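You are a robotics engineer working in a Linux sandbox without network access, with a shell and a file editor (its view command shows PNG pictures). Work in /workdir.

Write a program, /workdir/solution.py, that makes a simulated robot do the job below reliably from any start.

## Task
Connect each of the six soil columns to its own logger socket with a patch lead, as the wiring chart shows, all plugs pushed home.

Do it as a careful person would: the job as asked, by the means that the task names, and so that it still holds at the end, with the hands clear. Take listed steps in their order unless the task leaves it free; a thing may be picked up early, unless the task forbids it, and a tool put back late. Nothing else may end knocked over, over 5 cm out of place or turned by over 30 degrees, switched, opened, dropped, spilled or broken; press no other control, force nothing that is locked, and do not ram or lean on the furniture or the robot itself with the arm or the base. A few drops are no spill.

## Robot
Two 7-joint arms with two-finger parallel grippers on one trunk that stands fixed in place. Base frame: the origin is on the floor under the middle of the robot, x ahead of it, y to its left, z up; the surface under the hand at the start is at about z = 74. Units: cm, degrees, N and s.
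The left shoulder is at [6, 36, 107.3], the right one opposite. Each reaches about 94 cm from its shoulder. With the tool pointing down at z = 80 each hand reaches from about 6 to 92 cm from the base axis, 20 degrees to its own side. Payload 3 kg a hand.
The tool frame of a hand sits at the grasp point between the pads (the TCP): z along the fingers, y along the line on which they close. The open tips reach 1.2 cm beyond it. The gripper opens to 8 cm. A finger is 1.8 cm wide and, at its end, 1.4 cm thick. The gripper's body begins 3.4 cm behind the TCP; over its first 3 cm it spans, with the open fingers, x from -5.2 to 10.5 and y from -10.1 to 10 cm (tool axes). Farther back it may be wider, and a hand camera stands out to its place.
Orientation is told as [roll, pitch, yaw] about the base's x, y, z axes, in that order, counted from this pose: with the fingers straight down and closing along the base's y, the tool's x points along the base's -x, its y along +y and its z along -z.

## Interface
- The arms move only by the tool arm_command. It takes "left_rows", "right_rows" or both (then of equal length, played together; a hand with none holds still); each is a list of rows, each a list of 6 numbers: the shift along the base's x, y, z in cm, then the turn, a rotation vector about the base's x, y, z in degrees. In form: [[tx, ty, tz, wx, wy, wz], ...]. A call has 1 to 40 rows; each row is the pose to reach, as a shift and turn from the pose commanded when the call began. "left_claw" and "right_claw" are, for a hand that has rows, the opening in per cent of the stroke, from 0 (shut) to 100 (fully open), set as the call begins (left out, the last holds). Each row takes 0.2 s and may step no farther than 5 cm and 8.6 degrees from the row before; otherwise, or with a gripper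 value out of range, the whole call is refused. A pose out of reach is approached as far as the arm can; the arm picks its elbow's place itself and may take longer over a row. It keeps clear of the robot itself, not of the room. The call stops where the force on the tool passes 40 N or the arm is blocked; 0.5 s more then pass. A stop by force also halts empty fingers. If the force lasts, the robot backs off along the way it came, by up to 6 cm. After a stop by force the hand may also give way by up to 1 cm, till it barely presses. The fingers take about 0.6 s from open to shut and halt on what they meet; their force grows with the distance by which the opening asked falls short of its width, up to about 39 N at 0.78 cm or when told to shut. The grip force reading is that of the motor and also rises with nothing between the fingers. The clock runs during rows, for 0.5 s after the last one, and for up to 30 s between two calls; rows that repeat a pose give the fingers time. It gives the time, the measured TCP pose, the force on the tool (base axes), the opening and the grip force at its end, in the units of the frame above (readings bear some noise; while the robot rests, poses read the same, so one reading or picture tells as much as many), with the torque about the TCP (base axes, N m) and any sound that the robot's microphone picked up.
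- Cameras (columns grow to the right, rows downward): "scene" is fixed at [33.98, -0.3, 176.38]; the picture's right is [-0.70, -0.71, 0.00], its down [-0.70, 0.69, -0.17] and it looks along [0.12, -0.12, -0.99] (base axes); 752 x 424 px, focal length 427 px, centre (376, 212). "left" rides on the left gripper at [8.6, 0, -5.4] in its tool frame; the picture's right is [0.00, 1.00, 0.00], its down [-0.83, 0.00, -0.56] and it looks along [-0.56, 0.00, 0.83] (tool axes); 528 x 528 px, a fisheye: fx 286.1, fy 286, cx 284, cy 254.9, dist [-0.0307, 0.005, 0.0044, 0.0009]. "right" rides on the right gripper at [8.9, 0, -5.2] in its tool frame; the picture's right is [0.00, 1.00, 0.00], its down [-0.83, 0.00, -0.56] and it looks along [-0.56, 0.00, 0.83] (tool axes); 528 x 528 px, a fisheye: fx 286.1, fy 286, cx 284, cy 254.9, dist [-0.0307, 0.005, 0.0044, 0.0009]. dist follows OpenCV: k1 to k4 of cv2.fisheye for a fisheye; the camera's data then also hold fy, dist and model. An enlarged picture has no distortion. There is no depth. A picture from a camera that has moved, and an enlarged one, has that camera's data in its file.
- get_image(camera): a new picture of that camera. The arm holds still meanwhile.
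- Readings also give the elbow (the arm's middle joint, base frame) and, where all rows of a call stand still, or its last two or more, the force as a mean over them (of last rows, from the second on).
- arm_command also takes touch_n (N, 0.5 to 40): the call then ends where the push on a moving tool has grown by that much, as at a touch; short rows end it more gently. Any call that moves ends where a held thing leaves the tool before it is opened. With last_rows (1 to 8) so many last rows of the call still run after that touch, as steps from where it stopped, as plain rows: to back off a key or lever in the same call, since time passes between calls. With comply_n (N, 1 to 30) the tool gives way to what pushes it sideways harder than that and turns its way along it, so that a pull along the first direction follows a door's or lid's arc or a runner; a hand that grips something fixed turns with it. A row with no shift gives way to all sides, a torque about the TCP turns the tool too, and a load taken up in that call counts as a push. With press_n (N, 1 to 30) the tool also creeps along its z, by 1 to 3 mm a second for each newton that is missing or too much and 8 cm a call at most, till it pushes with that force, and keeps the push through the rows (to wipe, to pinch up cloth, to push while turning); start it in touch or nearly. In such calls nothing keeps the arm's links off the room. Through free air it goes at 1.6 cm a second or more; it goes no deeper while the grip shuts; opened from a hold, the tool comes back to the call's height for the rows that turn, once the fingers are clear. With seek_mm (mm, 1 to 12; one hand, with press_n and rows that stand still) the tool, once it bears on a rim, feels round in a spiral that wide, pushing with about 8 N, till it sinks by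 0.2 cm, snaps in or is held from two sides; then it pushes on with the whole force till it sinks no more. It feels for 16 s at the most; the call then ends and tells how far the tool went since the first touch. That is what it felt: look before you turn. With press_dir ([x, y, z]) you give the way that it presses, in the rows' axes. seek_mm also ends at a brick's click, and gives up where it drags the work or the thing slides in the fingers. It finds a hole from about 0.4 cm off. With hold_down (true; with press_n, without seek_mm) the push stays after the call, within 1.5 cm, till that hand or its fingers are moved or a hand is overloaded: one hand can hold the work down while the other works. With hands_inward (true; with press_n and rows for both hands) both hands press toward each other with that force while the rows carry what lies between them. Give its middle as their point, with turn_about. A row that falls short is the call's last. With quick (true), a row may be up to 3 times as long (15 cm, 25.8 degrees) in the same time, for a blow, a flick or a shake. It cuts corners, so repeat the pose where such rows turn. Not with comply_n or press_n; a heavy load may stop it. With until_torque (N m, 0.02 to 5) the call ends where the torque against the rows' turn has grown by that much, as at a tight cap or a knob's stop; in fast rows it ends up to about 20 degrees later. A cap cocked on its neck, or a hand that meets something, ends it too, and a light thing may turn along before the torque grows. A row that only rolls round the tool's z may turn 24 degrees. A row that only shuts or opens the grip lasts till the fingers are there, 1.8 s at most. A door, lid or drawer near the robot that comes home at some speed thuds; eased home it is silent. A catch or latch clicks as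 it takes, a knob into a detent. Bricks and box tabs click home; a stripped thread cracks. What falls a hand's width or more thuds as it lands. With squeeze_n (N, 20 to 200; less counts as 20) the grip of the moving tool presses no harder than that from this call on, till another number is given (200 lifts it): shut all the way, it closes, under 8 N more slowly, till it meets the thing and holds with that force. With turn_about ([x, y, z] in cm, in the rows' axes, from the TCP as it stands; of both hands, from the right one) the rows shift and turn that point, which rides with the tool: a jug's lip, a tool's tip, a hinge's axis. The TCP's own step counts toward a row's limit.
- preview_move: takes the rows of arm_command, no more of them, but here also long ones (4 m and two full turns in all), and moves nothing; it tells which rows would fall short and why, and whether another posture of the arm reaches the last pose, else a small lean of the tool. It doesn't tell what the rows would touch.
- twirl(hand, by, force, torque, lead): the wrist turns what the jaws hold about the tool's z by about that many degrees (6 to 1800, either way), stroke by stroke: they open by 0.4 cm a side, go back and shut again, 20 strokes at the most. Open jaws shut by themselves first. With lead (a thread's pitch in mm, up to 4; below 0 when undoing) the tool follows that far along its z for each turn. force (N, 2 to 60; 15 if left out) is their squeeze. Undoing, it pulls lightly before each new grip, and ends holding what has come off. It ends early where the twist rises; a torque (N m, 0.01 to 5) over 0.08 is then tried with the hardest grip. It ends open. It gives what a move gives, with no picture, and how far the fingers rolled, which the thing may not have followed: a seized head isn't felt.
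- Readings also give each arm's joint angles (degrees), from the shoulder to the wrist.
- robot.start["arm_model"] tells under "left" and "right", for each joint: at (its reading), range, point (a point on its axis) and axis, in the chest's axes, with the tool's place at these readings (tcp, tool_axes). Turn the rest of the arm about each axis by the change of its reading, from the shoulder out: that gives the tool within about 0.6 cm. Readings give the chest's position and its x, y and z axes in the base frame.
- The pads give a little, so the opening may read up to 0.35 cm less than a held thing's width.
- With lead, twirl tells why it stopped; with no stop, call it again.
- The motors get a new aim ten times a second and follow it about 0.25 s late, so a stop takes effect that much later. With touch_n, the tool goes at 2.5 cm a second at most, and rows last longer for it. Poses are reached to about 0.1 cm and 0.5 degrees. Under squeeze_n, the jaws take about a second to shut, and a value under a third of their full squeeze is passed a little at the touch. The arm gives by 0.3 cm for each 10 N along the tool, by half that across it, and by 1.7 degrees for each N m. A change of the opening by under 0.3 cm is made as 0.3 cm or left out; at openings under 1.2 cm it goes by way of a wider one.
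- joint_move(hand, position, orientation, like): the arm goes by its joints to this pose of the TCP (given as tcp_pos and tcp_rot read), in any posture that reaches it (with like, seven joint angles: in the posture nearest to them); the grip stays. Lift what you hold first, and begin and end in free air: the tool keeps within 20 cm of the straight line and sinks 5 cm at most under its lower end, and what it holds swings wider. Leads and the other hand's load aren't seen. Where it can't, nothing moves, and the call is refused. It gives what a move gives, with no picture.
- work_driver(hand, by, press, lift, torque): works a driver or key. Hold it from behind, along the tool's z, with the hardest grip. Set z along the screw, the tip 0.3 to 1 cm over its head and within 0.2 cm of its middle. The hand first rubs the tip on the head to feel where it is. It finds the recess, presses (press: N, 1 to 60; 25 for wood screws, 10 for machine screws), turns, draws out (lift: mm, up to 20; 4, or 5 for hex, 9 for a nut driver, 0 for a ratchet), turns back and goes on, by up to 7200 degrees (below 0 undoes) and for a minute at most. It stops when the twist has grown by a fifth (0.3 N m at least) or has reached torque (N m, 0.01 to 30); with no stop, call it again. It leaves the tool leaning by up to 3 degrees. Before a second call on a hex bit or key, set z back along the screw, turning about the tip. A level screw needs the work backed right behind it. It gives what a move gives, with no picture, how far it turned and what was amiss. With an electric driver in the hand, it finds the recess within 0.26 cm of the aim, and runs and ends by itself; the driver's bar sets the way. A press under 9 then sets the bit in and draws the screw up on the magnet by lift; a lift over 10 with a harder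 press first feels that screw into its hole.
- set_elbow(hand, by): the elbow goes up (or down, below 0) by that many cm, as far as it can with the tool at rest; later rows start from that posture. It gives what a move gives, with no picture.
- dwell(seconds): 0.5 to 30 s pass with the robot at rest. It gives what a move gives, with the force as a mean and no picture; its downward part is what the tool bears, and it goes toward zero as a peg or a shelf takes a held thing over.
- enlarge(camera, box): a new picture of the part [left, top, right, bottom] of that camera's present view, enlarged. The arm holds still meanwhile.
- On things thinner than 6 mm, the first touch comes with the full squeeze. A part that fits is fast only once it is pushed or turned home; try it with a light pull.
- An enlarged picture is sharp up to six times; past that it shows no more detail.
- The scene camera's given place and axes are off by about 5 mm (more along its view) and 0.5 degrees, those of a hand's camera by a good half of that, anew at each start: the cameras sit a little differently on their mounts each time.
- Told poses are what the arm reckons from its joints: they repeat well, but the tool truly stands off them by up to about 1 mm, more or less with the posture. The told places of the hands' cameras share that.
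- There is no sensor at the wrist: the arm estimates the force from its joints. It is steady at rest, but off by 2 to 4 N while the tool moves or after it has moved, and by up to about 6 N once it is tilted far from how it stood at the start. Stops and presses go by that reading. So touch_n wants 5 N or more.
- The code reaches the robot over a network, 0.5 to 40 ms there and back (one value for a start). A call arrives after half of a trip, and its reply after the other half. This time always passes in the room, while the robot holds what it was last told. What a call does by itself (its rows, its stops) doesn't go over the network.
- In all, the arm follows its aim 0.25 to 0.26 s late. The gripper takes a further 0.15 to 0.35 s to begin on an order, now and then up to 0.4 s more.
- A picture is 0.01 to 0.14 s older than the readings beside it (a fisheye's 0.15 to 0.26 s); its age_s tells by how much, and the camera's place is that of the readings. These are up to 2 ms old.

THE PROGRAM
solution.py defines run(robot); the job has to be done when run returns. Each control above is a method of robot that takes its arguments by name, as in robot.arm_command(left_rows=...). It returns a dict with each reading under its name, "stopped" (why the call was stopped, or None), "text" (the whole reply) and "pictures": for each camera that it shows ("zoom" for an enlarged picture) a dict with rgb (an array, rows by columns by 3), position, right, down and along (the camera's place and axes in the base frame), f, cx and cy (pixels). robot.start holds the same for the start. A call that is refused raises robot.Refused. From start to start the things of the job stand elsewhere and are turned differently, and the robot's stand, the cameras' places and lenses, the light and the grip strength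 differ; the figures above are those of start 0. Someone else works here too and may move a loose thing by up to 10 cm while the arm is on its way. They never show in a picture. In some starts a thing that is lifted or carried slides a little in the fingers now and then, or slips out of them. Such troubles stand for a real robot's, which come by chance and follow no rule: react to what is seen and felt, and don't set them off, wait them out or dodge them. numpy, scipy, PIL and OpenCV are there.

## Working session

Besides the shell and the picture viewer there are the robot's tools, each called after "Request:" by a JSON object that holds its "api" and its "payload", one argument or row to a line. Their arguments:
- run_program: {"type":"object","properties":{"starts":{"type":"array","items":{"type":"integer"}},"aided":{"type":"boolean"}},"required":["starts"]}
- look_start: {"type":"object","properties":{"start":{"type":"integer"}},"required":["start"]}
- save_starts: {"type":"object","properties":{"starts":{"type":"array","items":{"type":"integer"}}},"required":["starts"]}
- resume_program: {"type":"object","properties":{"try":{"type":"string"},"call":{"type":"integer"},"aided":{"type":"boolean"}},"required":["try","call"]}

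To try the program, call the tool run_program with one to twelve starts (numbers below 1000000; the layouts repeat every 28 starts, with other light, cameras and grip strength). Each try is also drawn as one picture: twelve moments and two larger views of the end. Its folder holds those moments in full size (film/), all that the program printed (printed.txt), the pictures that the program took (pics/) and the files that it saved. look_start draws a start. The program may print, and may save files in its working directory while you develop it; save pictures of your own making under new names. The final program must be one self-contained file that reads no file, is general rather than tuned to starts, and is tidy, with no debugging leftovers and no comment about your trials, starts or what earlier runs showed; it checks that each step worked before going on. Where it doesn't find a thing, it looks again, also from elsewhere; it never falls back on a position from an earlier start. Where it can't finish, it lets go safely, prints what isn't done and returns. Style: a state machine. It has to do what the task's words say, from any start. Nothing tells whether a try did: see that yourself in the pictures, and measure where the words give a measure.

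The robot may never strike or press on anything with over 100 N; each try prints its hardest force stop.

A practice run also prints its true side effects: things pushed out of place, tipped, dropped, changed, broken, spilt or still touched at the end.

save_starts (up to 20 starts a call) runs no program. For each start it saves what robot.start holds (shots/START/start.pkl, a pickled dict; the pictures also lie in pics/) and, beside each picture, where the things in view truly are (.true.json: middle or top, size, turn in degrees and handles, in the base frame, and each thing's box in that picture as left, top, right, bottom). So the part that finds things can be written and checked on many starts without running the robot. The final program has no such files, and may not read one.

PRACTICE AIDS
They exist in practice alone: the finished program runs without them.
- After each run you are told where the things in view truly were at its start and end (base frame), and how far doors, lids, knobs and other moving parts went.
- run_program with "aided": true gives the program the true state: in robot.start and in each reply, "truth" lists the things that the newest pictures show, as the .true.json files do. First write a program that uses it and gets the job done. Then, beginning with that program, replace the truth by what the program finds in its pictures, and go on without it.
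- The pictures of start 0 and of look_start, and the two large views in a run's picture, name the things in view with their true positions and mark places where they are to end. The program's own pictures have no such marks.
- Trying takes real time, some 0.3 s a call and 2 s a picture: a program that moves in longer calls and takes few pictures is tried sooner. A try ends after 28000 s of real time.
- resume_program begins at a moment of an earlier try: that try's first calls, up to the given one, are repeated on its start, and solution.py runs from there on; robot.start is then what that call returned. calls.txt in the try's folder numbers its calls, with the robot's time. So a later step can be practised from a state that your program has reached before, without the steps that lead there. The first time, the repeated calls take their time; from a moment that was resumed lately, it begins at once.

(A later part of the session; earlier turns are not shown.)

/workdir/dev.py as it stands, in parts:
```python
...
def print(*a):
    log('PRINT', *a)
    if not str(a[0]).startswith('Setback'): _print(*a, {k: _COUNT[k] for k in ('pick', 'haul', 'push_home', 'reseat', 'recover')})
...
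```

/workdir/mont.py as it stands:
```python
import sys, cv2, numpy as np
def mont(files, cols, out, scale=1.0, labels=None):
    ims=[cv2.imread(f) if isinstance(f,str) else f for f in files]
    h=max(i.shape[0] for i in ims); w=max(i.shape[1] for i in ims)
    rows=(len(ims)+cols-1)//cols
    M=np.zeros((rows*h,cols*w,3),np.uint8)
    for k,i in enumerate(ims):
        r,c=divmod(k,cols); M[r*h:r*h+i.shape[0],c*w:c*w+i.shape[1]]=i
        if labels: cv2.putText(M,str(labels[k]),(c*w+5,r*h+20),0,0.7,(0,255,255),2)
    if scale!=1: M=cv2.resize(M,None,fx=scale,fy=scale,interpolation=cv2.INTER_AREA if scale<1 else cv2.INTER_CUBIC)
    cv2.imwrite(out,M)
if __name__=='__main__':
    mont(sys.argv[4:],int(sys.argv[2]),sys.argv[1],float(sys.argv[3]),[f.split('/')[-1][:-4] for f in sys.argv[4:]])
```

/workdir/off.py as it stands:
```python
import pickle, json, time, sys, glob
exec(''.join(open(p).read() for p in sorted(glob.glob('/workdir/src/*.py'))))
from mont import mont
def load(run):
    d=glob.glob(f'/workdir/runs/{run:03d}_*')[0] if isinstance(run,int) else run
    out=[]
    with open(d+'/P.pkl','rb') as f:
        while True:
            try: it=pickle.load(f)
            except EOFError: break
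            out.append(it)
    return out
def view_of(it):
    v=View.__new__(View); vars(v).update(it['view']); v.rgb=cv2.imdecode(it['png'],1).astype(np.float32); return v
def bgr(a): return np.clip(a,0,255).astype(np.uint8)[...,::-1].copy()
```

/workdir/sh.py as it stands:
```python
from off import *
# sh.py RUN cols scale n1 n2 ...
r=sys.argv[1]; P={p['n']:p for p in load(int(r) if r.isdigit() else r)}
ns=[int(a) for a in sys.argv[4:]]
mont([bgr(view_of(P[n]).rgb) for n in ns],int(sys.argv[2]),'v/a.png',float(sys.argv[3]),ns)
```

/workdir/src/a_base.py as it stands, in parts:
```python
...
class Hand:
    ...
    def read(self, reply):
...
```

Request:
{"api": "run_program", "payload": {
  "starts": [0,1]
}}

```text
start 0: the program ran to its end; ended at 959 s after 363 calls; force stops 2, the hardest at 64 N; side effects: none; picture: runs/014_start0/film.png
truly, at the start (base frame, cm): red patch lead middle [42.8, 5.7, 74.3]; red jack plug middle [38.5, -8.5, 74.6], turned 82.0 degrees; red jack plug middle [42.5, -9.1, 74.6], turned -121.0 degrees; yellow patch lead middle [34.9, -39.2, 73.4]; yellow jack plug middle [40.4, -25.5, 74.6], turned -68.0 degrees; yellow jack plug middle [43.9, -27.5, 74.6], turned -46.0 degrees; green patch lead middle [46.3, 5.1, 74.5]; green jack plug middle [48.9, -10.7, 74.6], turned 157.0 degrees; green jack plug middle [52.4, -6.5, 74.6], turned 2.0 degrees; blue patch lead middle [46.1, -35.1, 74.3]; blue jack plug middle [47.3, -20.1, 74.6], turned 107.0 degrees; blue jack plug middle [50.9, -21.9, 74.6], turned 18.0 degrees; purple patch lead middle [61.0, 8.2, 74.3]; purple jack plug middle [59.7, -6.5, 74.6], turned 124.0 degrees; purple jack plug middle [63.7, -6.3, 74.6], turned 68.0 degrees; orange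 patch lead middle [63.5, -40.0, 74.3]
truly, at the end (base frame, cm): red patch lead middle [52.7, -5.7, 76.1]; red jack plug middle [65.9, -17.5, 78.5], turned -69.0 degrees; red jack plug middle [65.9, 6.0, 78.5], turned -107.0 degrees; yellow patch lead middle [52.5, -18.4, 76.3]; yellow jack plug middle [65.9, -6.5, 78.5], turned -152.0 degrees; yellow jack plug middle [65.7, -30.0, 78.5], turned 62.0 degrees; green patch lead middle [56.7, 6.5, 76.4]; green jack plug middle [65.9, 23.0, 78.5], turned -90.0 degrees; green jack plug middle [65.9, -10.1, 78.5], turned -81.0 degrees; blue patch lead middle [57.3, -30.5, 76.5]; blue jack plug middle [65.9, -47.0, 78.5], turned 77.0 degrees; blue jack plug middle [65.9, -13.9, 78.5], turned -169.0 degrees; purple patch lead middle [54.0, 10.8, 75.5]; purple jack plug middle [65.9, -2.7, 78.5], turned -104.0 degrees; purple jack plug middle [65.9, 14.5, 78.5], turned -132.0 degrees; orange patch lead middle [53.4, -26.4, 77.6]
All six columns are connected. {'pick': 13, 'haul': 6, 'push_home': 3, 'reseat': 0, 'recover': 2}

start 1: the program ran to its end; ended at 1514 s after 732 calls; force stops 34, the hardest at 45 N; side effects: none; picture: runs/014_start1/film.png
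truly, at the start (base frame, cm): red patch lead middle [45.0, 15.0, 74.3]; red jack plug middle [43.5, -0.3, 74.6], turned 87.0 degrees; red jack plug middle [47.0, 1.2, 74.6], turned -64.0 degrees; yellow patch lead middle [39.7, -41.4, 73.2]; yellow jack plug middle [45.8, -28.1, 74.6], turned -114.0 degrees; yellow jack plug middle [49.2, -30.3, 74.6], turned -72.0 degrees; green patch lead middle [53.0, 7.1, 74.3]; green jack plug middle [53.8, -7.4, 74.6], turned -59.0 degrees; green jack plug middle [57.9, -7.1, 74.6], turned 114.0 degrees; blue patch lead middle [58.8, -30.0, 74.3]; blue jack plug middle [52.9, -17.1, 74.6], turned 164.0 degrees; blue jack plug middle [56.4, -15.2, 74.6], turned 102.0 degrees; purple patch lead middle [60.1, 10.3, 74.3]; purple jack plug middle [62.4, -4.3, 74.6], turned 138.0 degrees; purple jack plug middle [66.3, -3.1, 74.6], turned 82.0 degrees; orange patch lead middle [65.1, -39.6, 74.3]
truly, at the end (base frame, cm): red patch lead middle [61.4, -6.4, 76.5]; red jack plug middle [70.9, -17.6, 78.5], turned 90.0 degrees; red jack plug middle [70.9, 6.0, 78.5], turned -91.0 degrees; yellow patch lead middle [57.7, -18.3, 76.2]; yellow jack plug middle [70.9, -6.5, 78.5], turned -88.0 degrees; yellow jack plug middle [70.9, -30.0, 78.5], turned -81.0 degrees; green patch lead middle [60.5, 6.7, 75.8]; green jack plug middle [70.9, -10.2, 78.5], turned 100.0 degrees; green jack plug middle [70.9, 23.0, 78.5], turned 76.0 degrees; blue patch lead middle [61.2, -30.3, 76.3]; blue jack plug middle [70.9, -13.9, 78.5], turned -86.0 degrees; blue jack plug middle [70.9, -47.0, 78.5], turned 90.0 degrees; purple patch lead middle [58.8, 7.1, 75.8]; purple jack plug middle [70.9, 14.5, 78.5], turned -103.0 degrees; purple jack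 plug middle [70.9, -2.8, 78.5], turned -97.0 degrees; orange patch lead middle [60.5, -33.3, 75.7]
Not connected: columns [1, 2, 3, 4, 5, 6], counted from the left. {'pick': 12, 'haul': 3, 'push_home': 34, 'reseat': 34, 'recover': 0}
```

```bash
cd /workdir; grep -nE "^==|SETBACK|shortfall [-0-9N]|stopped|SNAP|POP|fit_plug|push_home" runs/014_start0/log.txt | cut -c1-250 | sed 's/press_dir.*seek_mm/seek/' | head -190
```

```text
1:== calibrate None socket None plug None
8:== find_rig None socket None plug None
11:== measure_rig None socket None plug None
22:== read_chart None socket None plug None
30:== plan_wiring None socket None plug None
36:== survey orange socket 10 plug None
42:== haul orange socket 10 plug ([-4.4, -13.2, 0.6], 115.00, 0.58)
55:== survey orange socket 10 plug ([-4.4, -13.2, 0.6], 115.00, 0.58)
61:== pick orange socket 10 plug ([-20.8, -4.3, 0.6], 87.00, 0.80)
68:== carry orange socket 10 plug ([-20.8, -4.3, 0.6], 87.00, 0.80)
70:== insert orange socket 10 plug ([-20.8, -4.3, 0.6], 87.00, 0.80)
73:   fit_plug ([-0.13, 0.16, -2.05], 0.63)
75:#49 t141 r insert n5 {'press_n': 29.0, 'seek': 6}  -> [ 65.02 -38.5   79.44] y-0.7 t20.9 F [-1.1 -1.   0. ] gap 1.12 stopped in row 5 (right hand): it sank and bears again, or is he
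76:== push_home orange socket 10 plug ([-20.8, -4.3, 0.6], 87.00, 0.80)
77:#50 t145 r push_home n15   -> [ 65.41 -38.47  79.37] y-0.7 t20.3 F [-27.8  -1.    6.7] gap 1.12  ['heard: snap'] SNAP 
78:#51 t146 r push_home n3   -> [ 65.41 -38.47  79.36] y-0.8 t20.7 F [-3.7 -0.7  1.1] gap 1.12    
79:== release orange socket 10 plug ([-20.8, -4.3, 0.6], 87.00, 0.80)
84:   shortfall -0.02
85:== survey orange socket 5 plug ([-20.8, -4.3, 0.6], 87.00, 0.80)
90:== pick orange socket 5 plug ([-27.3, -6.05, 0.6], 95.00, 0.63)
97:== carry orange socket 5 plug ([-27.3, -6.05, 0.6], 95.00, 0.63)
99:== insert orange socket 5 plug ([-27.3, -6.05, 0.6], 95.00, 0.63)
102:   fit_plug ([-0.03, 0.02, 5.89], 0.66)
105:   fit_plug ([0.0, -0.0, -0.07], 0.66)
107:#69 t198 r insert n5 {'press_n': 29.0, 'seek': 6}  -> [ 64.85 -21.29  79.7 ] y0.0 t13.4 F [-1.5 -0.5  1.4] gap 1.08 stopped in row 5 (right hand): it sank and bears again, or is he
108:== push_home orange socket 5 plug ([-27.3, -6.05, 0.6], 95.00, 0.63)
109:#70 t201 r push_home n15   -> [ 65.26 -21.26  79.64] y-0.1 t12.9 F [-24.8  -2.3   4.9] gap 1.08  ['heard: snap'] SNAP 
110:#71 t202 r push_home n3   -> [ 65.26 -21.27  79.63] y-0.1 t13.3 F [-0.3 -0.2  0.2] gap 1.08    
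111:== release orange socket 5 plug ([-27.3, -6.05, 0.6], 95.00, 0.63)
116:   shortfall -0.02
117:== survey purple socket 7 plug ([-27.3, -6.05, 0.6], 95.00, 0.63)
124:== haul purple socket 7 plug ([-3.1, 5.93, 0.6], -90.00, 0.62)
138:== survey purple socket 7 plug ([-3.1, 5.93, 0.6], -90.00, 0.62)
144:== pick purple socket 7 plug ([-21.4, -3.67, 0.6], -83.00, 0.74)
151:== carry purple socket 7 plug ([-21.4, -3.67, 0.6], -83.00, 0.74)
153:== insert purple socket 7 plug ([-21.4, -3.67, 0.6], -83.00, 0.74)
156:   fit_plug ([0.0, -0.01, 0.95], 0.56)
158:#100 t316 l insert n5 {'press_n': 29.0, 'seek': 6}  -> [65.07 14.49 79.55] y-0.3 t18.4 F [-3.7 -0.7 -0.2] gap 1.12 stopped in row 5 (left hand): it sank and bears again, or is held
159:== release purple socket 7 plug ([-21.4, -3.67, 0.6], -83.00, 0.74)
164:   shortfall -0.02
165:== survey purple socket 0 plug ([-21.4, -3.67, 0.6], -83.00, 0.74)
170:== pick purple socket 0 plug ([-29.1, -3.07, 0.6], -91.00, 0.54)
177:== carry purple socket 0 plug ([-29.1, -3.07, 0.6], -91.00, 0.54)
179:== insert purple socket 0 plug ([-29.1, -3.07, 0.6], -91.00, 0.54)
182:   fit_plug ([0.09, -0.09, 6.7], 0.68)
185:   fit_plug ([0.03, 0.03, 1.08], 0.66)
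187:#118 t363 l insert n5 {'press_n': 29.0, 'seek': 6}  -> [65.17 -2.74 79.59] y-0.4 t13.5 F [-1.8 -0.4 -1.3] gap 1.08 stopped in row 5 (left hand): it sank and bears again, or is held
188:== release purple socket 0 plug ([-29.1, -3.07, 0.6], -91.00, 0.54)
193:   shortfall 0.08
194:== survey blue socket 11 plug ([-29.1, -3.07, 0.6], -91.00, 0.54)
207:== pick blue socket 11 plug ([-19.6, -8.13, 0.6], 66.00, 0.65)
214:== carry blue socket 11 plug ([-19.6, -8.13, 0.6], 66.00, 0.65)
216:== insert blue socket 11 plug ([-19.6, -8.13, 0.6], 66.00, 0.65)
219:   fit_plug ([0.03, 0.02, 1.6], 0.58)
221:#140 t422 r insert n5 {'press_n': 29.0, 'seek': 6}  -> [ 65.23 -47.06  79.5 ] y0.6 t18.7 F [-3.9 -0.5  3.5] gap 1.12 stopped in row 5 (right hand): it sank and bears again, or is h
222:== release blue socket 11 plug ([-19.6, -8.13, 0.6], 66.00, 0.65)
227:   shortfall -0.07
228:== survey blue socket 3 plug ([-19.6, -8.13, 0.6], 66.00, 0.65)
245:   shortfall None
246:== haul blue socket 3 plug None
259:== survey blue socket 3 plug None
275:   shortfall None
276:== haul blue socket 3 plug None
289:== survey blue socket 3 plug None
294:== haul blue socket 3 plug ([-17.6, -14.6, 0.6], 68.00, 0.60)
303:#195 t530 r haul n7 {'touch_n': 10.0}  -> [ 44.49 -20.66  82.31] y80.5 t0.2 F [ 4.4 -2.8 -0.1] gap 0.25 stopped in row 6 (right hand): the force on the tool changed by as muc   
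304:!! SETBACK the right hand did not get to [ 43.9 -20.2  82.2]
306:== recover blue socket 3 plug ([-17.6, -14.6, 0.6], 68.00, 0.60)
311:== survey blue socket 3 plug ([-17.6, -14.6, 0.6], 68.00, 0.60)
312:#200 t540 r retire<overview<survey n17   -> [ 46.08 -21.28  87.88] y79.6 t0.5 F [ 22.7  -6.4 -10. ] gap 1.95 stopped in row 3 (right hand): the force on the tool passed its limit    
317:== pick blue socket 3 plug ([-21.1, -5.3, 0.6], 87.00, 0.63)
318:#203 t548 r pick n19  gap>2.3 -> [ 49.38 -21.85  94.07] y57.2 t7.8 F [ 4.4 -5.2 -3.5] gap 1.64 stopped in row 11 (right hand): the force on the tool passed its limit   
319:!! SETBACK the blue plug is out of the right hand's reach
321:== recover blue socket 3 plug ([-21.1, -5.3, 0.6], 87.00, 0.63)
322:== survey blue socket 3 plug ([-21.1, -5.3, 0.6], 87.00, 0.63)
327:== pick blue socket 3 plug ([-21.1, -5.3, 0.6], 85.00, 0.67)
334:== carry blue socket 3 plug ([-21.1, -5.3, 0.6], 85.00, 0.67)
336:== insert blue socket 3 plug ([-21.1, -5.3, 0.6], 85.00, 0.67)
339:   fit_plug ([-0.1, 0.14, 0.69], 0.55)
341:#215 t583 r insert n5 {'press_n': 29.0, 'seek': 6}  -> [ 65.13 -13.84  79.47] y0.1 t18.7 F [-1.7  0.  -0.2] gap 1.12 stopped in row 5 (right hand): it sank and bears again, or is h
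342:== release blue socket 3 plug ([-21.1, -5.3, 0.6], 85.00, 0.67)
347:   shortfall -0.12
348:== survey green socket 6 plug ([-21.1, -5.3, 0.6], 85.00, 0.67)
355:== haul green socket 6 plug ([-14.3, 5.84, 0.6], -83.00, 0.74)
368:== survey green socket 6 plug ([-14.3, 5.84, 0.6], -83.00, 0.74)
374:== pick green socket 6 plug ([-18.4, 1.84, 0.6], -83.00, 0.83)
382:== carry green socket 6 plug ([-18.4, 1.84, 0.6], -83.00, 0.83)
384:== insert green socket 6 plug ([-18.4, 1.84, 0.6], -83.00, 0.83)
387:   fit_plug ([0.11, 0.0, 3.14], 0.50)
389:#244 t666 l insert n5 {'press_n': 29.0, 'seek': 6}  -> [65.08 22.99 79.46] y0.0 t17.6 F [-1.5 -1.2 -2.7] gap 1.12 stopped in row 5 (left hand): it sank and bears again, or is held 
390:== release green socket 6 plug ([-18.4, 1.84, 0.6], -83.00, 0.83)
395:   shortfall 0.03
396:== survey green socket 2 plug ([-18.4, 1.84, 0.6], -83.00, 0.83)
401:== pick green socket 2 plug ([-20.2, 10.89, 0.6], -122.00, 0.67)
408:== carry green socket 2 plug ([-20.2, 10.89, 0.6], -122.00, 0.67)
410:== insert green socket 2 plug ([-20.2, 10.89, 0.6], -122.00, 0.67)
413:   fit_plug ([0.06, 0.0, 0.99], 0.55)
415:#260 t707 l insert n5 {'press_n': 29.0, 'seek': 6}  -> [ 65.09 -10.16  79.52] y-0.2 t18.4 F [-3.8 -0.3 -2.3] gap 1.08 stopped in row 5 (left hand): it sank and bears again, or is h
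416:== release green socket 2 plug ([-20.2, 10.89, 0.6], -122.00, 0.67)
421:   shortfall 0.13
422:== survey red socket 8 plug ([-20.2, 10.89, 0.6], -122.00, 0.67)
429:== pick red socket 8 plug ([-24.5, 3.2, 0.6], -99.00, 0.71)
436:== carry red socket 8 plug ([-24.5, 3.2, 0.6], -99.00, 0.71)
438:== insert red socket 8 plug ([-24.5, 3.2, 0.6], -99.00, 0.71)
441:   fit_plug ([0.04, 0.08, 0.6], 0.60)
443:#277 t757 l insert n5 {'press_n': 29.0, 'seek': 6}  -> [64.93  6.05 79.55] y-1.2 t17.9 F [-0.4 -1.2 -3.2] gap 1.08 stopped in row 5 (left hand): it sank and bears again, or is held
444:== release red socket 8 plug ([-24.5, 3.2, 0.6], -99.00, 0.71)
449:   shortfall 0.03
450:== survey red socket 4 plug ([-24.5, 3.2, 0.6], -99.00, 0.71)
455:== pick red socket 4 plug ([-28.4, 4.15, 0.6], -97.00, 0.58)
462:== carry red socket 4 plug ([-28.4, 4.15, 0.6], -97.00, 0.58)
464:== insert red socket 4 plug ([-28.4, 4.15, 0.6], -97.00, 0.58)
467:   fit_plug ([0.02, 0.0, 0.68], 0.58)
469:#293 t805 l insert n5 {'press_n': 29.0, 'seek': 6}  -> [ 65.09 -17.58  79.52] y-0.7 t18.3 F [-2.4  0.1 -2.3] gap 1.12 stopped in row 5 (left hand): it sank and bears again, or is h
470:== release red socket 4 plug ([-28.4, 4.15, 0.6], -97.00, 0.58)
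475:   shortfall 0.13
476:== survey yellow socket 9 plug ([-28.4, 4.15, 0.6], -97.00, 0.58)
484:== pick yellow socket 9 plug ([-23.1, -15.58, 0.6], 58.00, 0.79)
491:== carry yellow socket 9 plug ([-23.1, -15.58, 0.6], 58.00, 0.79)
493:== insert yellow socket 9 plug ([-23.1, -15.58, 0.6], 58.00, 0.79)
496:   fit_plug ([-0.06, 0.04, 2.92], 0.63)
498:#311 t854 r insert n5 {'press_n': 29.0, 'seek': 6}  -> [ 65.08 -30.04  79.59] y0.4 t17.7 F [-1.1  0.1 -0.5] gap 1.12 stopped in row 5 (right hand): it sank and bears again, or is h
499:== release yellow socket 9 plug ([-23.1, -15.58, 0.6], 58.00, 0.79)
504:   shortfall 0.08
505:== survey yellow socket 1 plug ([-23.1, -15.58, 0.6], 58.00, 0.79)
511:== pick yellow socket 1 plug ([-26.8, -10.38, 0.6], 88.00, 0.69)
518:== carry yellow socket 1 plug ([-26.8, -10.38, 0.6], 88.00, 0.69)
520:== insert yellow socket 1 plug ([-26.8, -10.38, 0.6], 88.00, 0.69)
523:   fit_plug ([-0.12, 0.1, 4.01], 0.62)
526:   fit_plug ([-0.02, 0.01, -1.32], 0.62)
528:#330 t902 r insert n5 {'press_n': 29.0, 'seek': 6}  -> [64.76 -6.47 79.64] y0.5 t14.9 F [-1.4 -0.1 -0.1] gap 1.12 stopped in row 5 (right hand): it sank and bears again, or is held
529:== push_home yellow socket 1 plug ([-26.8, -10.38, 0.6], 88.00, 0.69)
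530:#331 t906 r push_home n15   -> [65.26 -6.44 79.56] y0.5 t14.3 F [-23.2  -3.7   4.2] gap 1.08  ['heard: snap'] SNAP 
531:#332 t907 r push_home n3   -> [65.25 -6.45 79.55] y0.6 t14.7 F [-1.5  0.   0.8] gap 1.08    
532:== release yellow socket 1 plug ([-26.8, -10.38, 0.6], 88.00, 0.69)
537:   shortfall -0.07
538:== check_all yellow socket 1 plug ([-26.8, -10.38, 0.6], 88.00, 0.69)
541:   shortfall 0.03
544:   shortfall 0.08
547:   shortfall 0.13
550:   shortfall 0.08
553:   shortfall -0.07
556:   shortfall -0.07
559:   shortfall -0.02
562:   shortfall -0.07
565:   shortfall -0.07
568:   shortfall -0.02
571:   shortfall -0.12
576:   shortfall 0.08
```

```bash
cd /workdir && head -30 runs/014_start1/log.txt | cut -c1-200;  grep -E "shortfall [-0-9N]" runs/014_start1/log.txt | awk '{printf "%s ", $2}'; echo; grep -E "fit_plug|seek" runs/014_start1/log.txt | sed 's/{.*}//' | cut -c1-220
```

```text
== calibrate None socket None plug None
#1 t1 l calibrate n3  gap>8.0 -> [ 53.8   11.02 109.97] y0.0 t-0.0 F [ 0.   0.  -0.1] gap 7.99    
#2 pic l measure_mount<calibrate
   measure_mount ([-0.5, 0.01, 0.53], 0.94)
#3 t2 r calibrate n3  gap>8.0 -> [ 57.98 -36.75 111.07] y-0.1 t-0.0 F [-0.3 -0.2  0.1] gap 7.99    
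#4 pic r measure_mount<calibrate
   measure_mount ([-0.19, -0.02, -0.32], 0.69)
== find_rig None socket None plug None
#5 pic l find_rig
#6 pic r find_rig
== measure_rig None socket None plug None
#7 t5 r retire<park<use n10   -> [ 39.97 -49.99 108.  ] y-0.1 t-0.0 F [-0.7 -0.2  0.9] gap 7.99    
#8 t8 l view_from<measure_rig n12   -> [61.61 -6.07 84.03] y0.0 t14.9 F [ 2.5  0.6 -0.7] gap 7.99    
#9 pic l view_from<measure_rig
#10 t11 l view_from<measure_rig n11   -> [61.59 11.99 83.98] y0.1 t15.0 F [ 2.4 -0.4  1.2] gap 7.99    
#11 pic l view_from<measure_rig
#12 t15 l retire<park<use n18   -> [ 39.96  50.07 107.94] y-0.2 t0.2 F [ 0.8 -1.1 -0.2] gap 7.99    
#13 t19 r view_from<measure_rig n16   -> [ 61.59 -17.97  83.98] y-0.1 t14.9 F [-1.7  0.5 -1.1] gap 7.99    
#14 pic r view_from<measure_rig
#15 t22 r view_from<measure_rig n12   -> [ 61.6  -36.05  83.98] y0.3 t15.0 F [-0.5  1.   0.8] gap 7.99    
#16 pic r view_from<measure_rig
== read_chart None socket None plug None
#17 t25 r view_from<read_chart n11   -> [ 68.19 -24.01 105.04] y0.1 t14.9 F [-1.5 -1.2 -1.7] gap 7.99    
#18 pic r view_from<read_chart
#19 t29 r retire<park<use n14   -> [ 40.01 -49.95 107.98] y0.1 t0.2 F [-1.2 -0.4  0.9] gap 7.99    
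#20 t33 l view_from<read_chart n19   -> [ 6.8220e+01 -5.0000e-02  1.0501e+02] y0.3 t14.9 F [ 1.4  0.3 -1.1] gap 7.99    
#21 pic l view_from<read_chart
   match_soils ((2, 0, 4, 1, 5, 3), 0.06, 0.17)
   match_soils ((2, 0, 4, 1, 5, 3), 0.05, 0.17)
== plan_wiring None socket None plug None
0.23 0.28 0.33 0.28 0.18 0.28 0.23 0.23 0.23 0.23 0.28 0.28 0.28 0.23 0.28 0.28 0.28 0.18 0.23 0.23 0.18 0.28 0.23 0.23 0.23 0.18 0.18 0.23 0.23 0.23 0.28 0.18 0.23 0.28 0.23 0.23 0.18 0.18 0.18 0.18 0.23 0.18 0.28 0.23 0.28 0.28 0.28 0.28 0.28 0.28 0.23 0.28 0.28 0.23 0.23 0.18 0.23 0.18 0.28 0.28 0.23 0.23 0.23 0.23 0.23 0.23 0.28 0.28 0.28 0.28 0.28 0.18 0.23 0.13 0.18 0.23 0.28 0.28 0.28 0.28 0.28 0.23 0.28 0.28 0.33 0.23 0.33 0.23 0.23 0.23 0.28 0.28 0.28 0.18 0.28 0.33 0.23 0.23 0.23 0.28 0.23 0.18 0.23 0.23 0.23 0.28 
   fit_plug ([0.07, -0.33, 2.4], 0.67)
#48 t126 r insert n5   -> [ 70.11 -38.55  79.87] y0.1 t17.3 F [-3.4 -0.4  0.1] gap 1.11 stopped in row 5 (right hand): it sank and bears again, or is held fro ['the right tool went since the first touch: [0.66, 0.02, 0.0
   fit_plug ([0.09, -0.28, 0.6], 0.65)
#94 t216 r insert n5   -> [ 70.14 -21.3   79.85] y-0.4 t18.3 F [-3.3 -0.6  0.5] gap 1.11 stopped in row 5 (right hand): it sank and bears again, or is held fro ['the right tool went since the first touch: [0.97, 0.01, 0.
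   fit_plug ([-0.06, -0.28, -0.17], 0.55)
#123 t298 l insert n5   -> [70.1  14.51 79.93] y0.2 t18.1 F [-0.2  0.4 -0.2] gap 1.11 stopped in row 5 (left hand): it sank and bears again, or is held from ['the left tool went since the first touch: [0.9, -0.01, 0.06]'
   fit_plug ([0.14, -0.55, 1.25], 0.58)
#169 t391 l insert n5   -> [70.25 -2.75 80.15] y-0.2 t16.8 F [-2.5  0.1 -0.9] gap 1.05 stopped in row 5 (left hand): it sank and bears again, or is held from ['the left tool went since the first touch: [0.65, -0.01, 0.05
   fit_plug ([0.01, 0.0, 1.52], 0.64)
#216 t498 r insert n5   -> [ 70.18 -47.04  79.54] y-0.1 t18.6 F [-2.8 -0.8  0.9] gap 1.11 stopped in row 5 (right hand): it sank and bears again, or is held fro ['the right tool went since the first touch: [0.64, 0.02, 0
   fit_plug ([0.07, -0.01, 3.12], 0.68)
#262 t589 r insert n5   -> [ 70.21 -13.89  79.56] y-0.1 t18.0 F [-4.2  0.3 -0.1] gap 1.11 stopped in row 5 (right hand): it sank and bears again, or is held fro ['the right tool went since the first touch: [0.83, 0.01, 0
   fit_plug ([0.26, -0.49, 5.14], 0.54)
   fit_plug ([0.08, -0.05, 0.52], 0.45)
#293 t673 l insert n5   -> [70.04 23.01 80.16] y-0.1 t13.0 F [-0.4  0.5 -1.7] gap 1.08 stopped in row 5 (left hand): it sank and bears again, or is held from ['the left tool went since the first touch: [0.94, -0.01, 0.0]
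   fit_plug ([0.07, 0.05, 0.85], 0.50)
#328 t746 l insert n5   -> [ 70.18 -10.13  79.64] y0.2 t18.1 F [-2.8  1.3 -0.7] gap 1.11 stopped in row 5 (left hand): it sank and bears again, or is held from ['the left tool went since the first touch: [0.97, -0.02, 0.
   fit_plug ([-0.01, 0.05, 1.89], 0.63)
#376 t852 l insert n5   -> [70.11  5.99 79.61] y0.0 t18.4 F [-1.5  0.7 -1.8] gap 1.11 stopped in row 5 (left hand): it sank and bears again, or is held from ['the left tool went since the first touch: [0.98, -0.01, 0.09]
   fit_plug ([0.0, -0.0, 1.52], 0.65)
#396 t910 r insert n5   -> [ 70.23 -17.62  79.54] y-0.1 t18.6 F [-5.4 -1.4  3.5] gap 1.11 stopped in row 5 (right hand): it sank and bears again, or is held fro ['the right tool went since the first touch: [0.64, 0.03, 0
   fit_plug ([-0.05, 0.11, 2.21], 0.61)
#413 t953 r insert n5   -> [ 70.06 -30.04  79.51] y0.0 t18.9 F [ 1.9  0.3 -1.3] gap 1.11 stopped in row 5 (right hand): it sank and bears again, or is held fro ['the right tool went since the first touch: [1.32, -0.03, 0
   fit_plug ([-0.14, 0.05, 5.48], 0.66)
   fit_plug ([0.07, -0.05, -0.04], 0.66)
#461 t1052 r insert n5   -> [70.26 -6.46 79.66] y0.3 t14.0 F [-1.1  0.1 -1.1] gap 1.11 stopped in row 5 (right hand): it sank and bears again, or is held fro ['the right tool went since the first touch: [0.63, 0.03, 0.03
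```

View /workdir/runs/014_start0/film.png

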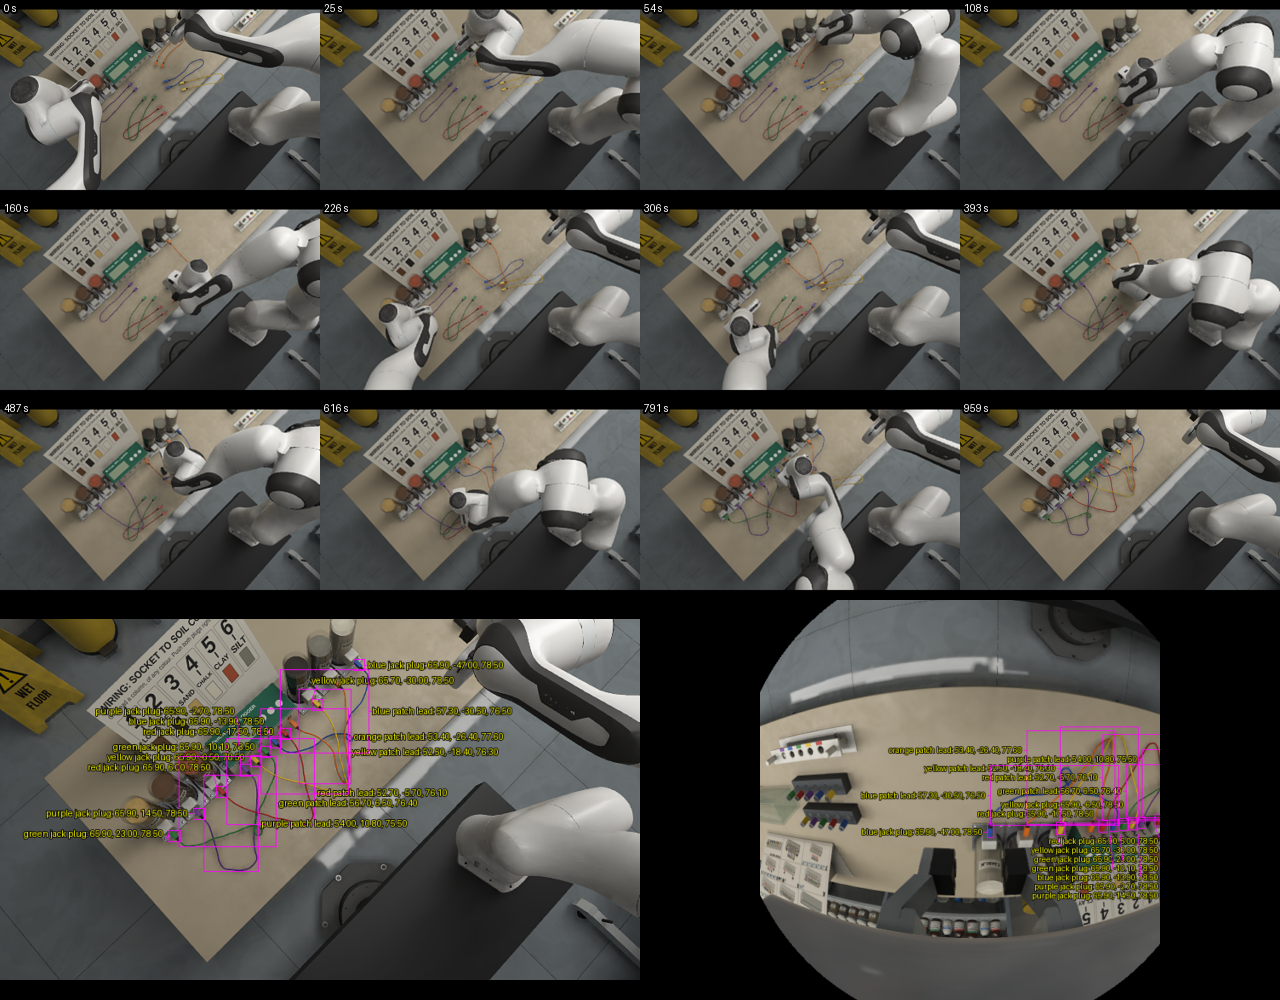

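```bash
cd /workdir && ls -l --time-style=full-iso runs/014_start0 runs/014_start1 | cut -c24-; grep -E "seek" runs/014_start0/log.txt | sed 's/{.*}//; s/stopped in row.*held//' | cut -c1-260; sed -n 289,326p runs/014_start0/log.txt | cut -c1-200
```

```text
t 30108545 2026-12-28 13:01:32.136977836 +0000 P.pkl
t     8219 1970-01-01 00:00:00.000000000 +0000 calls.txt
t     4096 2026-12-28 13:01:57.700978914 +0000 film
t  1391154 1970-01-01 00:00:00.000000000 +0000 film.png
t    44515 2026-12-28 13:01:35.276977969 +0000 log.txt
t    12288 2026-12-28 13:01:32.109059909 +0000 pics
t       98 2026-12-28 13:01:35.276977969 +0000 printed.txt
t    63624 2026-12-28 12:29:25.038673632 +0000 solution.py



t 59628371 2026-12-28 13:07:43.844993514 +0000 P.pkl
t    17100 1970-01-01 00:00:00.000000000 +0000 calls.txt
t     4096 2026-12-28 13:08:18.352994970 +0000 film
t  1277481 1970-01-01 00:00:00.000000000 +0000 film.png
t    88749 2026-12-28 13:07:46.884993642 +0000 log.txt
t    12288 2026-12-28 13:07:43.793049338 +0000 pics
t      135 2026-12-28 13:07:46.892993643 +0000 printed.txt
t    63624 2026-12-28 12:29:27.729391727 +0000 solution.py
#49 t141 r insert n5   -> [ 65.02 -38.5   79.44] y-0.7 t20.9 F [-1.1 -1.   0. ] gap 1.12  fro ['the right tool went since the first touch: [0.56, 0.04, -0.16]']  
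#69 t198 r insert n5   -> [ 64.85 -21.29  79.7 ] y0.0 t13.4 F [-1.5 -0.5  1.4] gap 1.08  fro ['the right tool went since the first touch: [0.16, 0.01, 0.05]']  
#100 t316 l insert n5   -> [65.07 14.49 79.55] y-0.3 t18.4 F [-3.7 -0.7 -0.2] gap 1.12  from ['the left tool went since the first touch: [0.61, 0.0, 0.04]', 'heard: snap'] SNAP 
#118 t363 l insert n5   -> [65.17 -2.74 79.59] y-0.4 t13.5 F [-1.8 -0.4 -1.3] gap 1.08  from ['the left tool went since the first touch: [0.64, -0.01, 0.04]', 'heard: snap'] SNAP 
#140 t422 r insert n5   -> [ 65.23 -47.06  79.5 ] y0.6 t18.7 F [-3.9 -0.5  3.5] gap 1.12  fro ['the right tool went since the first touch: [0.97, 0.01, 0.06]', 'heard: snap'] SNAP 
#215 t583 r insert n5   -> [ 65.13 -13.84  79.47] y0.1 t18.7 F [-1.7  0.  -0.2] gap 1.12  fro ['the right tool went since the first touch: [0.66, 0.01, 0.03]', 'heard: snap'] SNAP 
#244 t666 l insert n5   -> [65.08 22.99 79.46] y0.0 t17.6 F [-1.5 -1.2 -2.7] gap 1.12  from ['the left tool went since the first touch: [0.67, 0.02, 0.12]', 'heard: snap'] SNAP 
#260 t707 l insert n5   -> [ 65.09 -10.16  79.52] y-0.2 t18.4 F [-3.8 -0.3 -2.3] gap 1.08  from ['the left tool went since the first touch: [1.38, 0.15, -0.03]', 'heard: snap'] SNAP 
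#277 t757 l insert n5   -> [64.93  6.05 79.55] y-1.2 t17.9 F [-0.4 -1.2 -3.2] gap 1.08  from ['the left tool went since the first touch: [0.62, 0.06, 0.08]', 'heard: snap'] SNAP 
#293 t805 l insert n5   -> [ 65.09 -17.58  79.52] y-0.7 t18.3 F [-2.4  0.1 -2.3] gap 1.12  from ['the left tool went since the first touch: [0.67, -0.02, 0.04]', 'heard: snap'] SNAP 
#311 t854 r insert n5   -> [ 65.08 -30.04  79.59] y0.4 t17.7 F [-1.1  0.1 -0.5] gap 1.12  fro ['the right tool went since the first touch: [0.89, 0.01, 0.1]', 'heard: snap'] SNAP 
#330 t902 r insert n5   -> [64.76 -6.47 79.64] y0.5 t14.9 F [-1.4 -0.1 -0.1] gap 1.12  fro ['the right tool went since the first touch: [0.81, 0.0, 0.07]']  
== survey blue socket 3 plug None
#188 t512 r retire<overview<survey n8   -> [ 52.98 -26.14 100.08] y0.2 t-14.9 F [ 0.8 -0.9  0.6] gap 2.33    
#189 pic r overview<survey
   loose_plugs (([49.35, -26.76, 74.6], 68.00, 0.60))
   is_covered True
== haul blue socket 3 plug ([-17.6, -14.6, 0.6], 68.00, 0.60)
   loose_plugs (([49.35, -26.76, 74.6], 68.00, 0.60))
   choose_cable_grip (right, ([47.88, -30.89, 75.21], 75.95, 0.00), 1.40, 4.22)
   choose_laying (([43.93, -20.17, 82.22], 80.67, 0.00), ([42.85, -24.25, 76.2], 80.67, 0.00))
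#190 t516 r haul n17  gap>1.4 -> [ 47.87 -30.9   83.15] y75.9 t0.3 F [ 0.8 -0.9  1.7] gap 1.43    
#191 pic r close_map<haul
#192 t518 r grasp<haul n4   -> [ 47.77 -30.93  78.19] y76.0 t-0.2 F [0.8 0.3 0.3] gap 1.43    
#193 t520 r grasp<haul n8 {'touch_n': 7.0}  -> [ 47.79 -30.92  75.26] y75.9 t-0.1 F [ 0.5 -0.3  1.2] gap 1.43    
#194 t522 r set_gap<grasp<haul n6  gap>0.0 -> [ 47.79 -30.92  75.26] y75.9 t-0.1 F [ 0.4 -0.3  1.1] gap 0.25    
#195 t530 r haul n7 {'touch_n': 10.0}  -> [ 44.49 -20.66  82.31] y80.5 t0.2 F [ 4.4 -2.8 -0.1] gap 0.25 stopped in row 6 (right hand): the force on the tool changed by as muc   
!! SETBACK the right hand did not get to [ 43.9 -20.2  82.2]
PRINT Setback: the right hand did not get to [ 43.9 -20.2  82.2]
== recover blue socket 3 plug ([-17.6, -14.6, 0.6], 68.00, 0.60)
#196 t531 r let_go<recover n3 {'touch_n': 10.0}  -> [ 44.49 -20.63  82.35] y80.4 t0.1 F [ 4.8 -3.  -0.2] gap 0.25    
#197 t535 r let_go<recover n4 {'touch_n': 10.0}  -> [ 44.44 -20.71  75.75] y80.5 t0.1 F [ 3.5 -1.9  2.1] gap 0.25    
#198 t538 r set_gap<let_go<recover n6  gap>2.3 -> [ 45.03 -20.88  75.99] y80.4 t0.2 F [11.7 -4.8  2.4] gap 2.08    
#199 t539 r let_go<recover n6   -> [ 45.04 -20.85  83.69] y80.3 t0.2 F [22.  -7.5 -5. ] gap 1.98    
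== survey blue socket 3 plug ([-17.6, -14.6, 0.6], 68.00, 0.60)
#200 t540 r retire<overview<survey n17   -> [ 46.08 -21.28  87.88] y79.6 t0.5 F [ 22.7  -6.4 -10. ] gap 1.95 stopped in row 3 (right hand): the force on the tool passed its limit    
#201 straighten r [13, 0, 7, 153, -1, 25, -58] -> [8, 2, 2, 126, 2, 67, 10]
#202 pic r overview<survey
   loose_plugs (([45.83, -17.47, 74.6], 87.00, 0.63))
   is_covered False
== pick blue socket 3 plug ([-21.1, -5.3, 0.6], 87.00, 0.63)
#203 t548 r pick n19  gap>2.3 -> [ 49.38 -21.85  94.07] y57.2 t7.8 F [ 4.4 -5.2 -3.5] gap 1.64 stopped in row 11 (right hand): the force on the tool passed its limit   
!! SETBACK the blue plug is out of the right hand's reach
PRINT Setback: the blue plug is out of the right hand's reach
== recover blue socket 3 plug ([-21.1, -5.3, 0.6], 87.00, 0.63)
== survey blue socket 3 plug ([-21.1, -5.3, 0.6], 87.00, 0.63)
#204 t552 r retire<overview<survey n13   -> [ 52.9  -17.44 100.03] y0.2 t-15.1 F [-1.3 -0.7  0.1] gap 1.86    
#205 pic r overview<survey
   loose_plugs (([45.83, -17.47, 74.6], 85.00, 0.67))
   is_covered False
```

```bash
cd /workdir && grep -E "pic . (shortfall|close_map|overview)" runs/014_start0/log.txt | awk '{printf "%s%s ", $1, substr($4,1,1)}'; echo; grep -E "pic . shortfall" runs/014_start1/log.txt | head -20| awk '{printf "%s%s ", $1, $3}'; python3 - <<'E'
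exec(open('/workdir/off.py').read())
for s in (0,1):
    P=load(f'runs/014_start{s}'); print(P[-1]['note']['rig'])
E
python3 sh.py runs/014_start0 4 0.75 147 157 159 174 176 188 190 201 204 207 
```

```text
#23o #26o #28o #30c #39o #41c #55s #57o #59c #75s #78o #81c #90o #92c #104s #106o #108c #122s #126o #128o #130o #132c #144s #147o #149o #151o #153s #155s #157s #159c #168o #170o #172o #174s #176s #178s #180c #189o #191c #202o #205o #207c #219s #222o #224c #233o #236c #248s #250o #252c #264s #267o #269c #281s #283o #285c #297s #301o #303c #315s #318o #320c #336s #338s #340s #342s #344s #346s #348s #350s #352s #354s #356s #358s #362s 
#52r #62r #72r #82r #98r #127l #137l #147l #157l #173l #183l #193l #203l #220r #230r #240r #250r #266r #297l #306l (array([ 66.91229378, -12.11512455,  74.        ]), np.float64(0.1429644336168611))
(array([ 72.18233478, -11.98484797,  74.        ]), np.float64(0.09656630926276825))Traceback (most recent call last):
  File "/workdir/sh.py", line 5, in <module>
    mont([bgr(view_of(P[n]).rgb) for n in ns],int(sys.argv[2]),'v/a.png',float(sys.argv[3]),ns)
                      ~^^^
KeyError: 188
```

```bash
cd /workdir && python3 sh.py runs/014_start0 4 0.75 126 147 157 159 168 178 180 189 191 202 205 207; sed -n 228,288p runs/014_start0/log.txt | grep -v "pic\|overview"| cut -c1-180;  sed -n 326,334p runs/014_start0/log.txt | cut -c1-180
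```

```text
== survey blue socket 3 plug ([-19.6, -8.13, 0.6], 66.00, 0.65)
#146 straighten r [74, 7, -58, 122, 10, 69, 10] -> [14, 4, 3, 123, 4, 68, 14]
   loose_plugs ()
   loose_plugs ()
   loose_plugs ()
#152 t442 r shortfall<inspect<survey n8   -> [ 61.92 -14.01  92.03] y0.4 t-0.0 F [0.7 1.3 0.2] gap 2.33    
#154 t444 r shortfall<inspect<survey n6   -> [62.91 -9.93 91.97] y-0.2 t-0.1 F [ 0.2 -0.4  1.5] gap 2.33    
#156 t446 r shortfall<inspect<survey n7   -> [ 62.95 -18.01  92.02] y0.3 t-0.1 F [ 0.3  0.7 -0.2] gap 2.33    
   shortfall None
== haul blue socket 3 plug None
   loose_plugs ()
   choose_cable_grip (right, ([42.96, -41.67, 75.21], 37.78, 0.00), 1.40, 4.05)
   choose_laying (([45.48, -38.3, 82.05], 45.14, 0.00), ([42.62, -41.17, 76.2], 45.14, 0.00))
#158 t450 r haul n14  gap>1.4 -> [ 42.92 -41.65  83.19] y37.9 t0.1 F [-0.5  0.2  2.2] gap 1.4    
#160 t452 r grasp<haul n4   -> [ 43.01 -41.74  78.18] y37.9 t0.1 F [ 0.6 -0.5  1.1] gap 1.4    
#161 t454 r grasp<haul n8 {'touch_n': 7.0}  -> [ 42.99 -41.74  75.31] y37.3 t0.1 F [-0.4  0.2  1.1] gap 1.4    
#162 t456 r set_gap<grasp<haul n6  gap>0.0 -> [ 43.01 -41.74  75.23] y37.3 t0.1 F [0.2 0.2 2.1] gap 0.28    
#163 t461 r haul n6 {'touch_n': 10.0}  -> [ 45.44 -38.32  82.07] y45.2 t-0.2 F [-0.5 -0.7  0.6] gap 0.28    
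#164 t465 r haul n4 {'touch_n': 10.0}  -> [ 42.61 -41.2   76.18] y45.2 t-0.2 F [1.8 0.8 2. ] gap 0.28    
#165 t467 r set_gap<let_go<haul n6  gap>2.3 -> [ 42.61 -41.2   76.19] y45.2 t0.3 F [0.5 0.5 0.9] gap 2.26    
#166 t469 r let_go<haul n6   -> [ 42.59 -41.17  84.21] y45.1 t0.3 F [-0.6  0.4  0.4] gap 2.26    
== survey blue socket 3 plug None
   loose_plugs ()
   loose_plugs ()
   loose_plugs ()
#173 t479 r shortfall<inspect<survey n8   -> [ 61.94 -14.    92.  ] y-0.2 t-0.0 F [-0.3  0.  -0.2] gap 2.26    
#175 t481 r shortfall<inspect<survey n6   -> [ 62.91 -10.03  91.99] y0.3 t-0.0 F [0.  0.6 1.1] gap 2.26    
#177 t483 r shortfall<inspect<survey n6   -> [ 62.88 -17.96  92.  ] y0.3 t-0.0 F [0.5 1.2 1.4] gap 2.26    
   shortfall None
== haul blue socket 3 plug None
   loose_plugs ()
   choose_cable_grip (right, ([51.32, -25.44, 75.21], 68.32, 0.00), 1.40, 9.00)
   choose_laying (([55.95, -26.14, 87.0], 15.14, 0.00), ([47.26, -28.49, 76.2], 15.14, 0.00))
#179 t487 r haul n16  gap>1.4 -> [ 51.31 -25.38  83.21] y68.2 t0.1 F [ 0.3 -0.5  1.2] gap 1.36    
#181 t488 r grasp<haul n4   -> [ 51.19 -25.34  78.2 ] y68.3 t0.1 F [0.1 0.5 0.9] gap 1.36    
#182 t490 r grasp<haul n8 {'touch_n': 7.0}  -> [ 51.16 -25.32  75.3 ] y68.3 t-0.4 F [ 0.7 -0.6  1.4] gap 1.36    
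#183 t493 r set_gap<grasp<haul n6  gap>0.0 -> [ 51.22 -25.39  75.28] y68.3 t-0.4 F [-1.1  0.1  1. ] gap 0.43    
#184 t499 r haul n12 {'touch_n': 10.0}  -> [ 55.89 -26.14  86.97] y15.4 t0.2 F [-0.8 -0.2 -0.4] gap 0.43    
#185 t506 r haul n6 {'touch_n': 10.0}  -> [ 47.25 -28.45  76.19] y14.9 t-0.0 F [ 1.  -1.1 -0.1] gap 0.43    
#186 t508 r set_gap<let_go<haul n6  gap>2.3 -> [ 47.25 -28.45  76.19] y14.9 t-0.0 F [ 1.  -1.1  0. ] gap 2.33    
#187 t509 r let_go<haul n6   -> [ 47.26 -28.42  84.15] y14.9 t-0.2 F [ 0.6 -1.1  0.6] gap 2.33    
   is_covered False
== pick blue socket 3 plug ([-21.1, -5.3, 0.6], 85.00, 0.67)
#206 t556 r pick n19  gap>2.3 -> [ 45.83 -17.51  82.67] y84.8 t20.1 F [ 0.8 -0.3  2. ] gap 2.26    
#207 pic r close_map<pick
   loose_plugs (([45.72, -16.97, 74.6], 85.00, 0.76))
#208 t558 r grasp<pick n4   -> [ 45.67 -17.87  78.54] y85.3 t20.1 F [-0.4 -0.4  0. ] gap 2.26    
#209 t560 r grasp<pick n8 {'touch_n': 7.0}  -> [ 45.58 -17.96  75.52] y84.8 t20.1 F [ 0.1 -0.7  0.8] gap 2.26    
#210 t562 r set_gap<grasp<pick n6  gap>0.0 -> [ 45.59 -17.96  75.52] y84.7 t19.7 F [ 0.6 -0.3 -0.1] gap 1.12    
== carry blue socket 3 plug ([-21.1, -5.3, 0.6], 85.00, 0.67)
```

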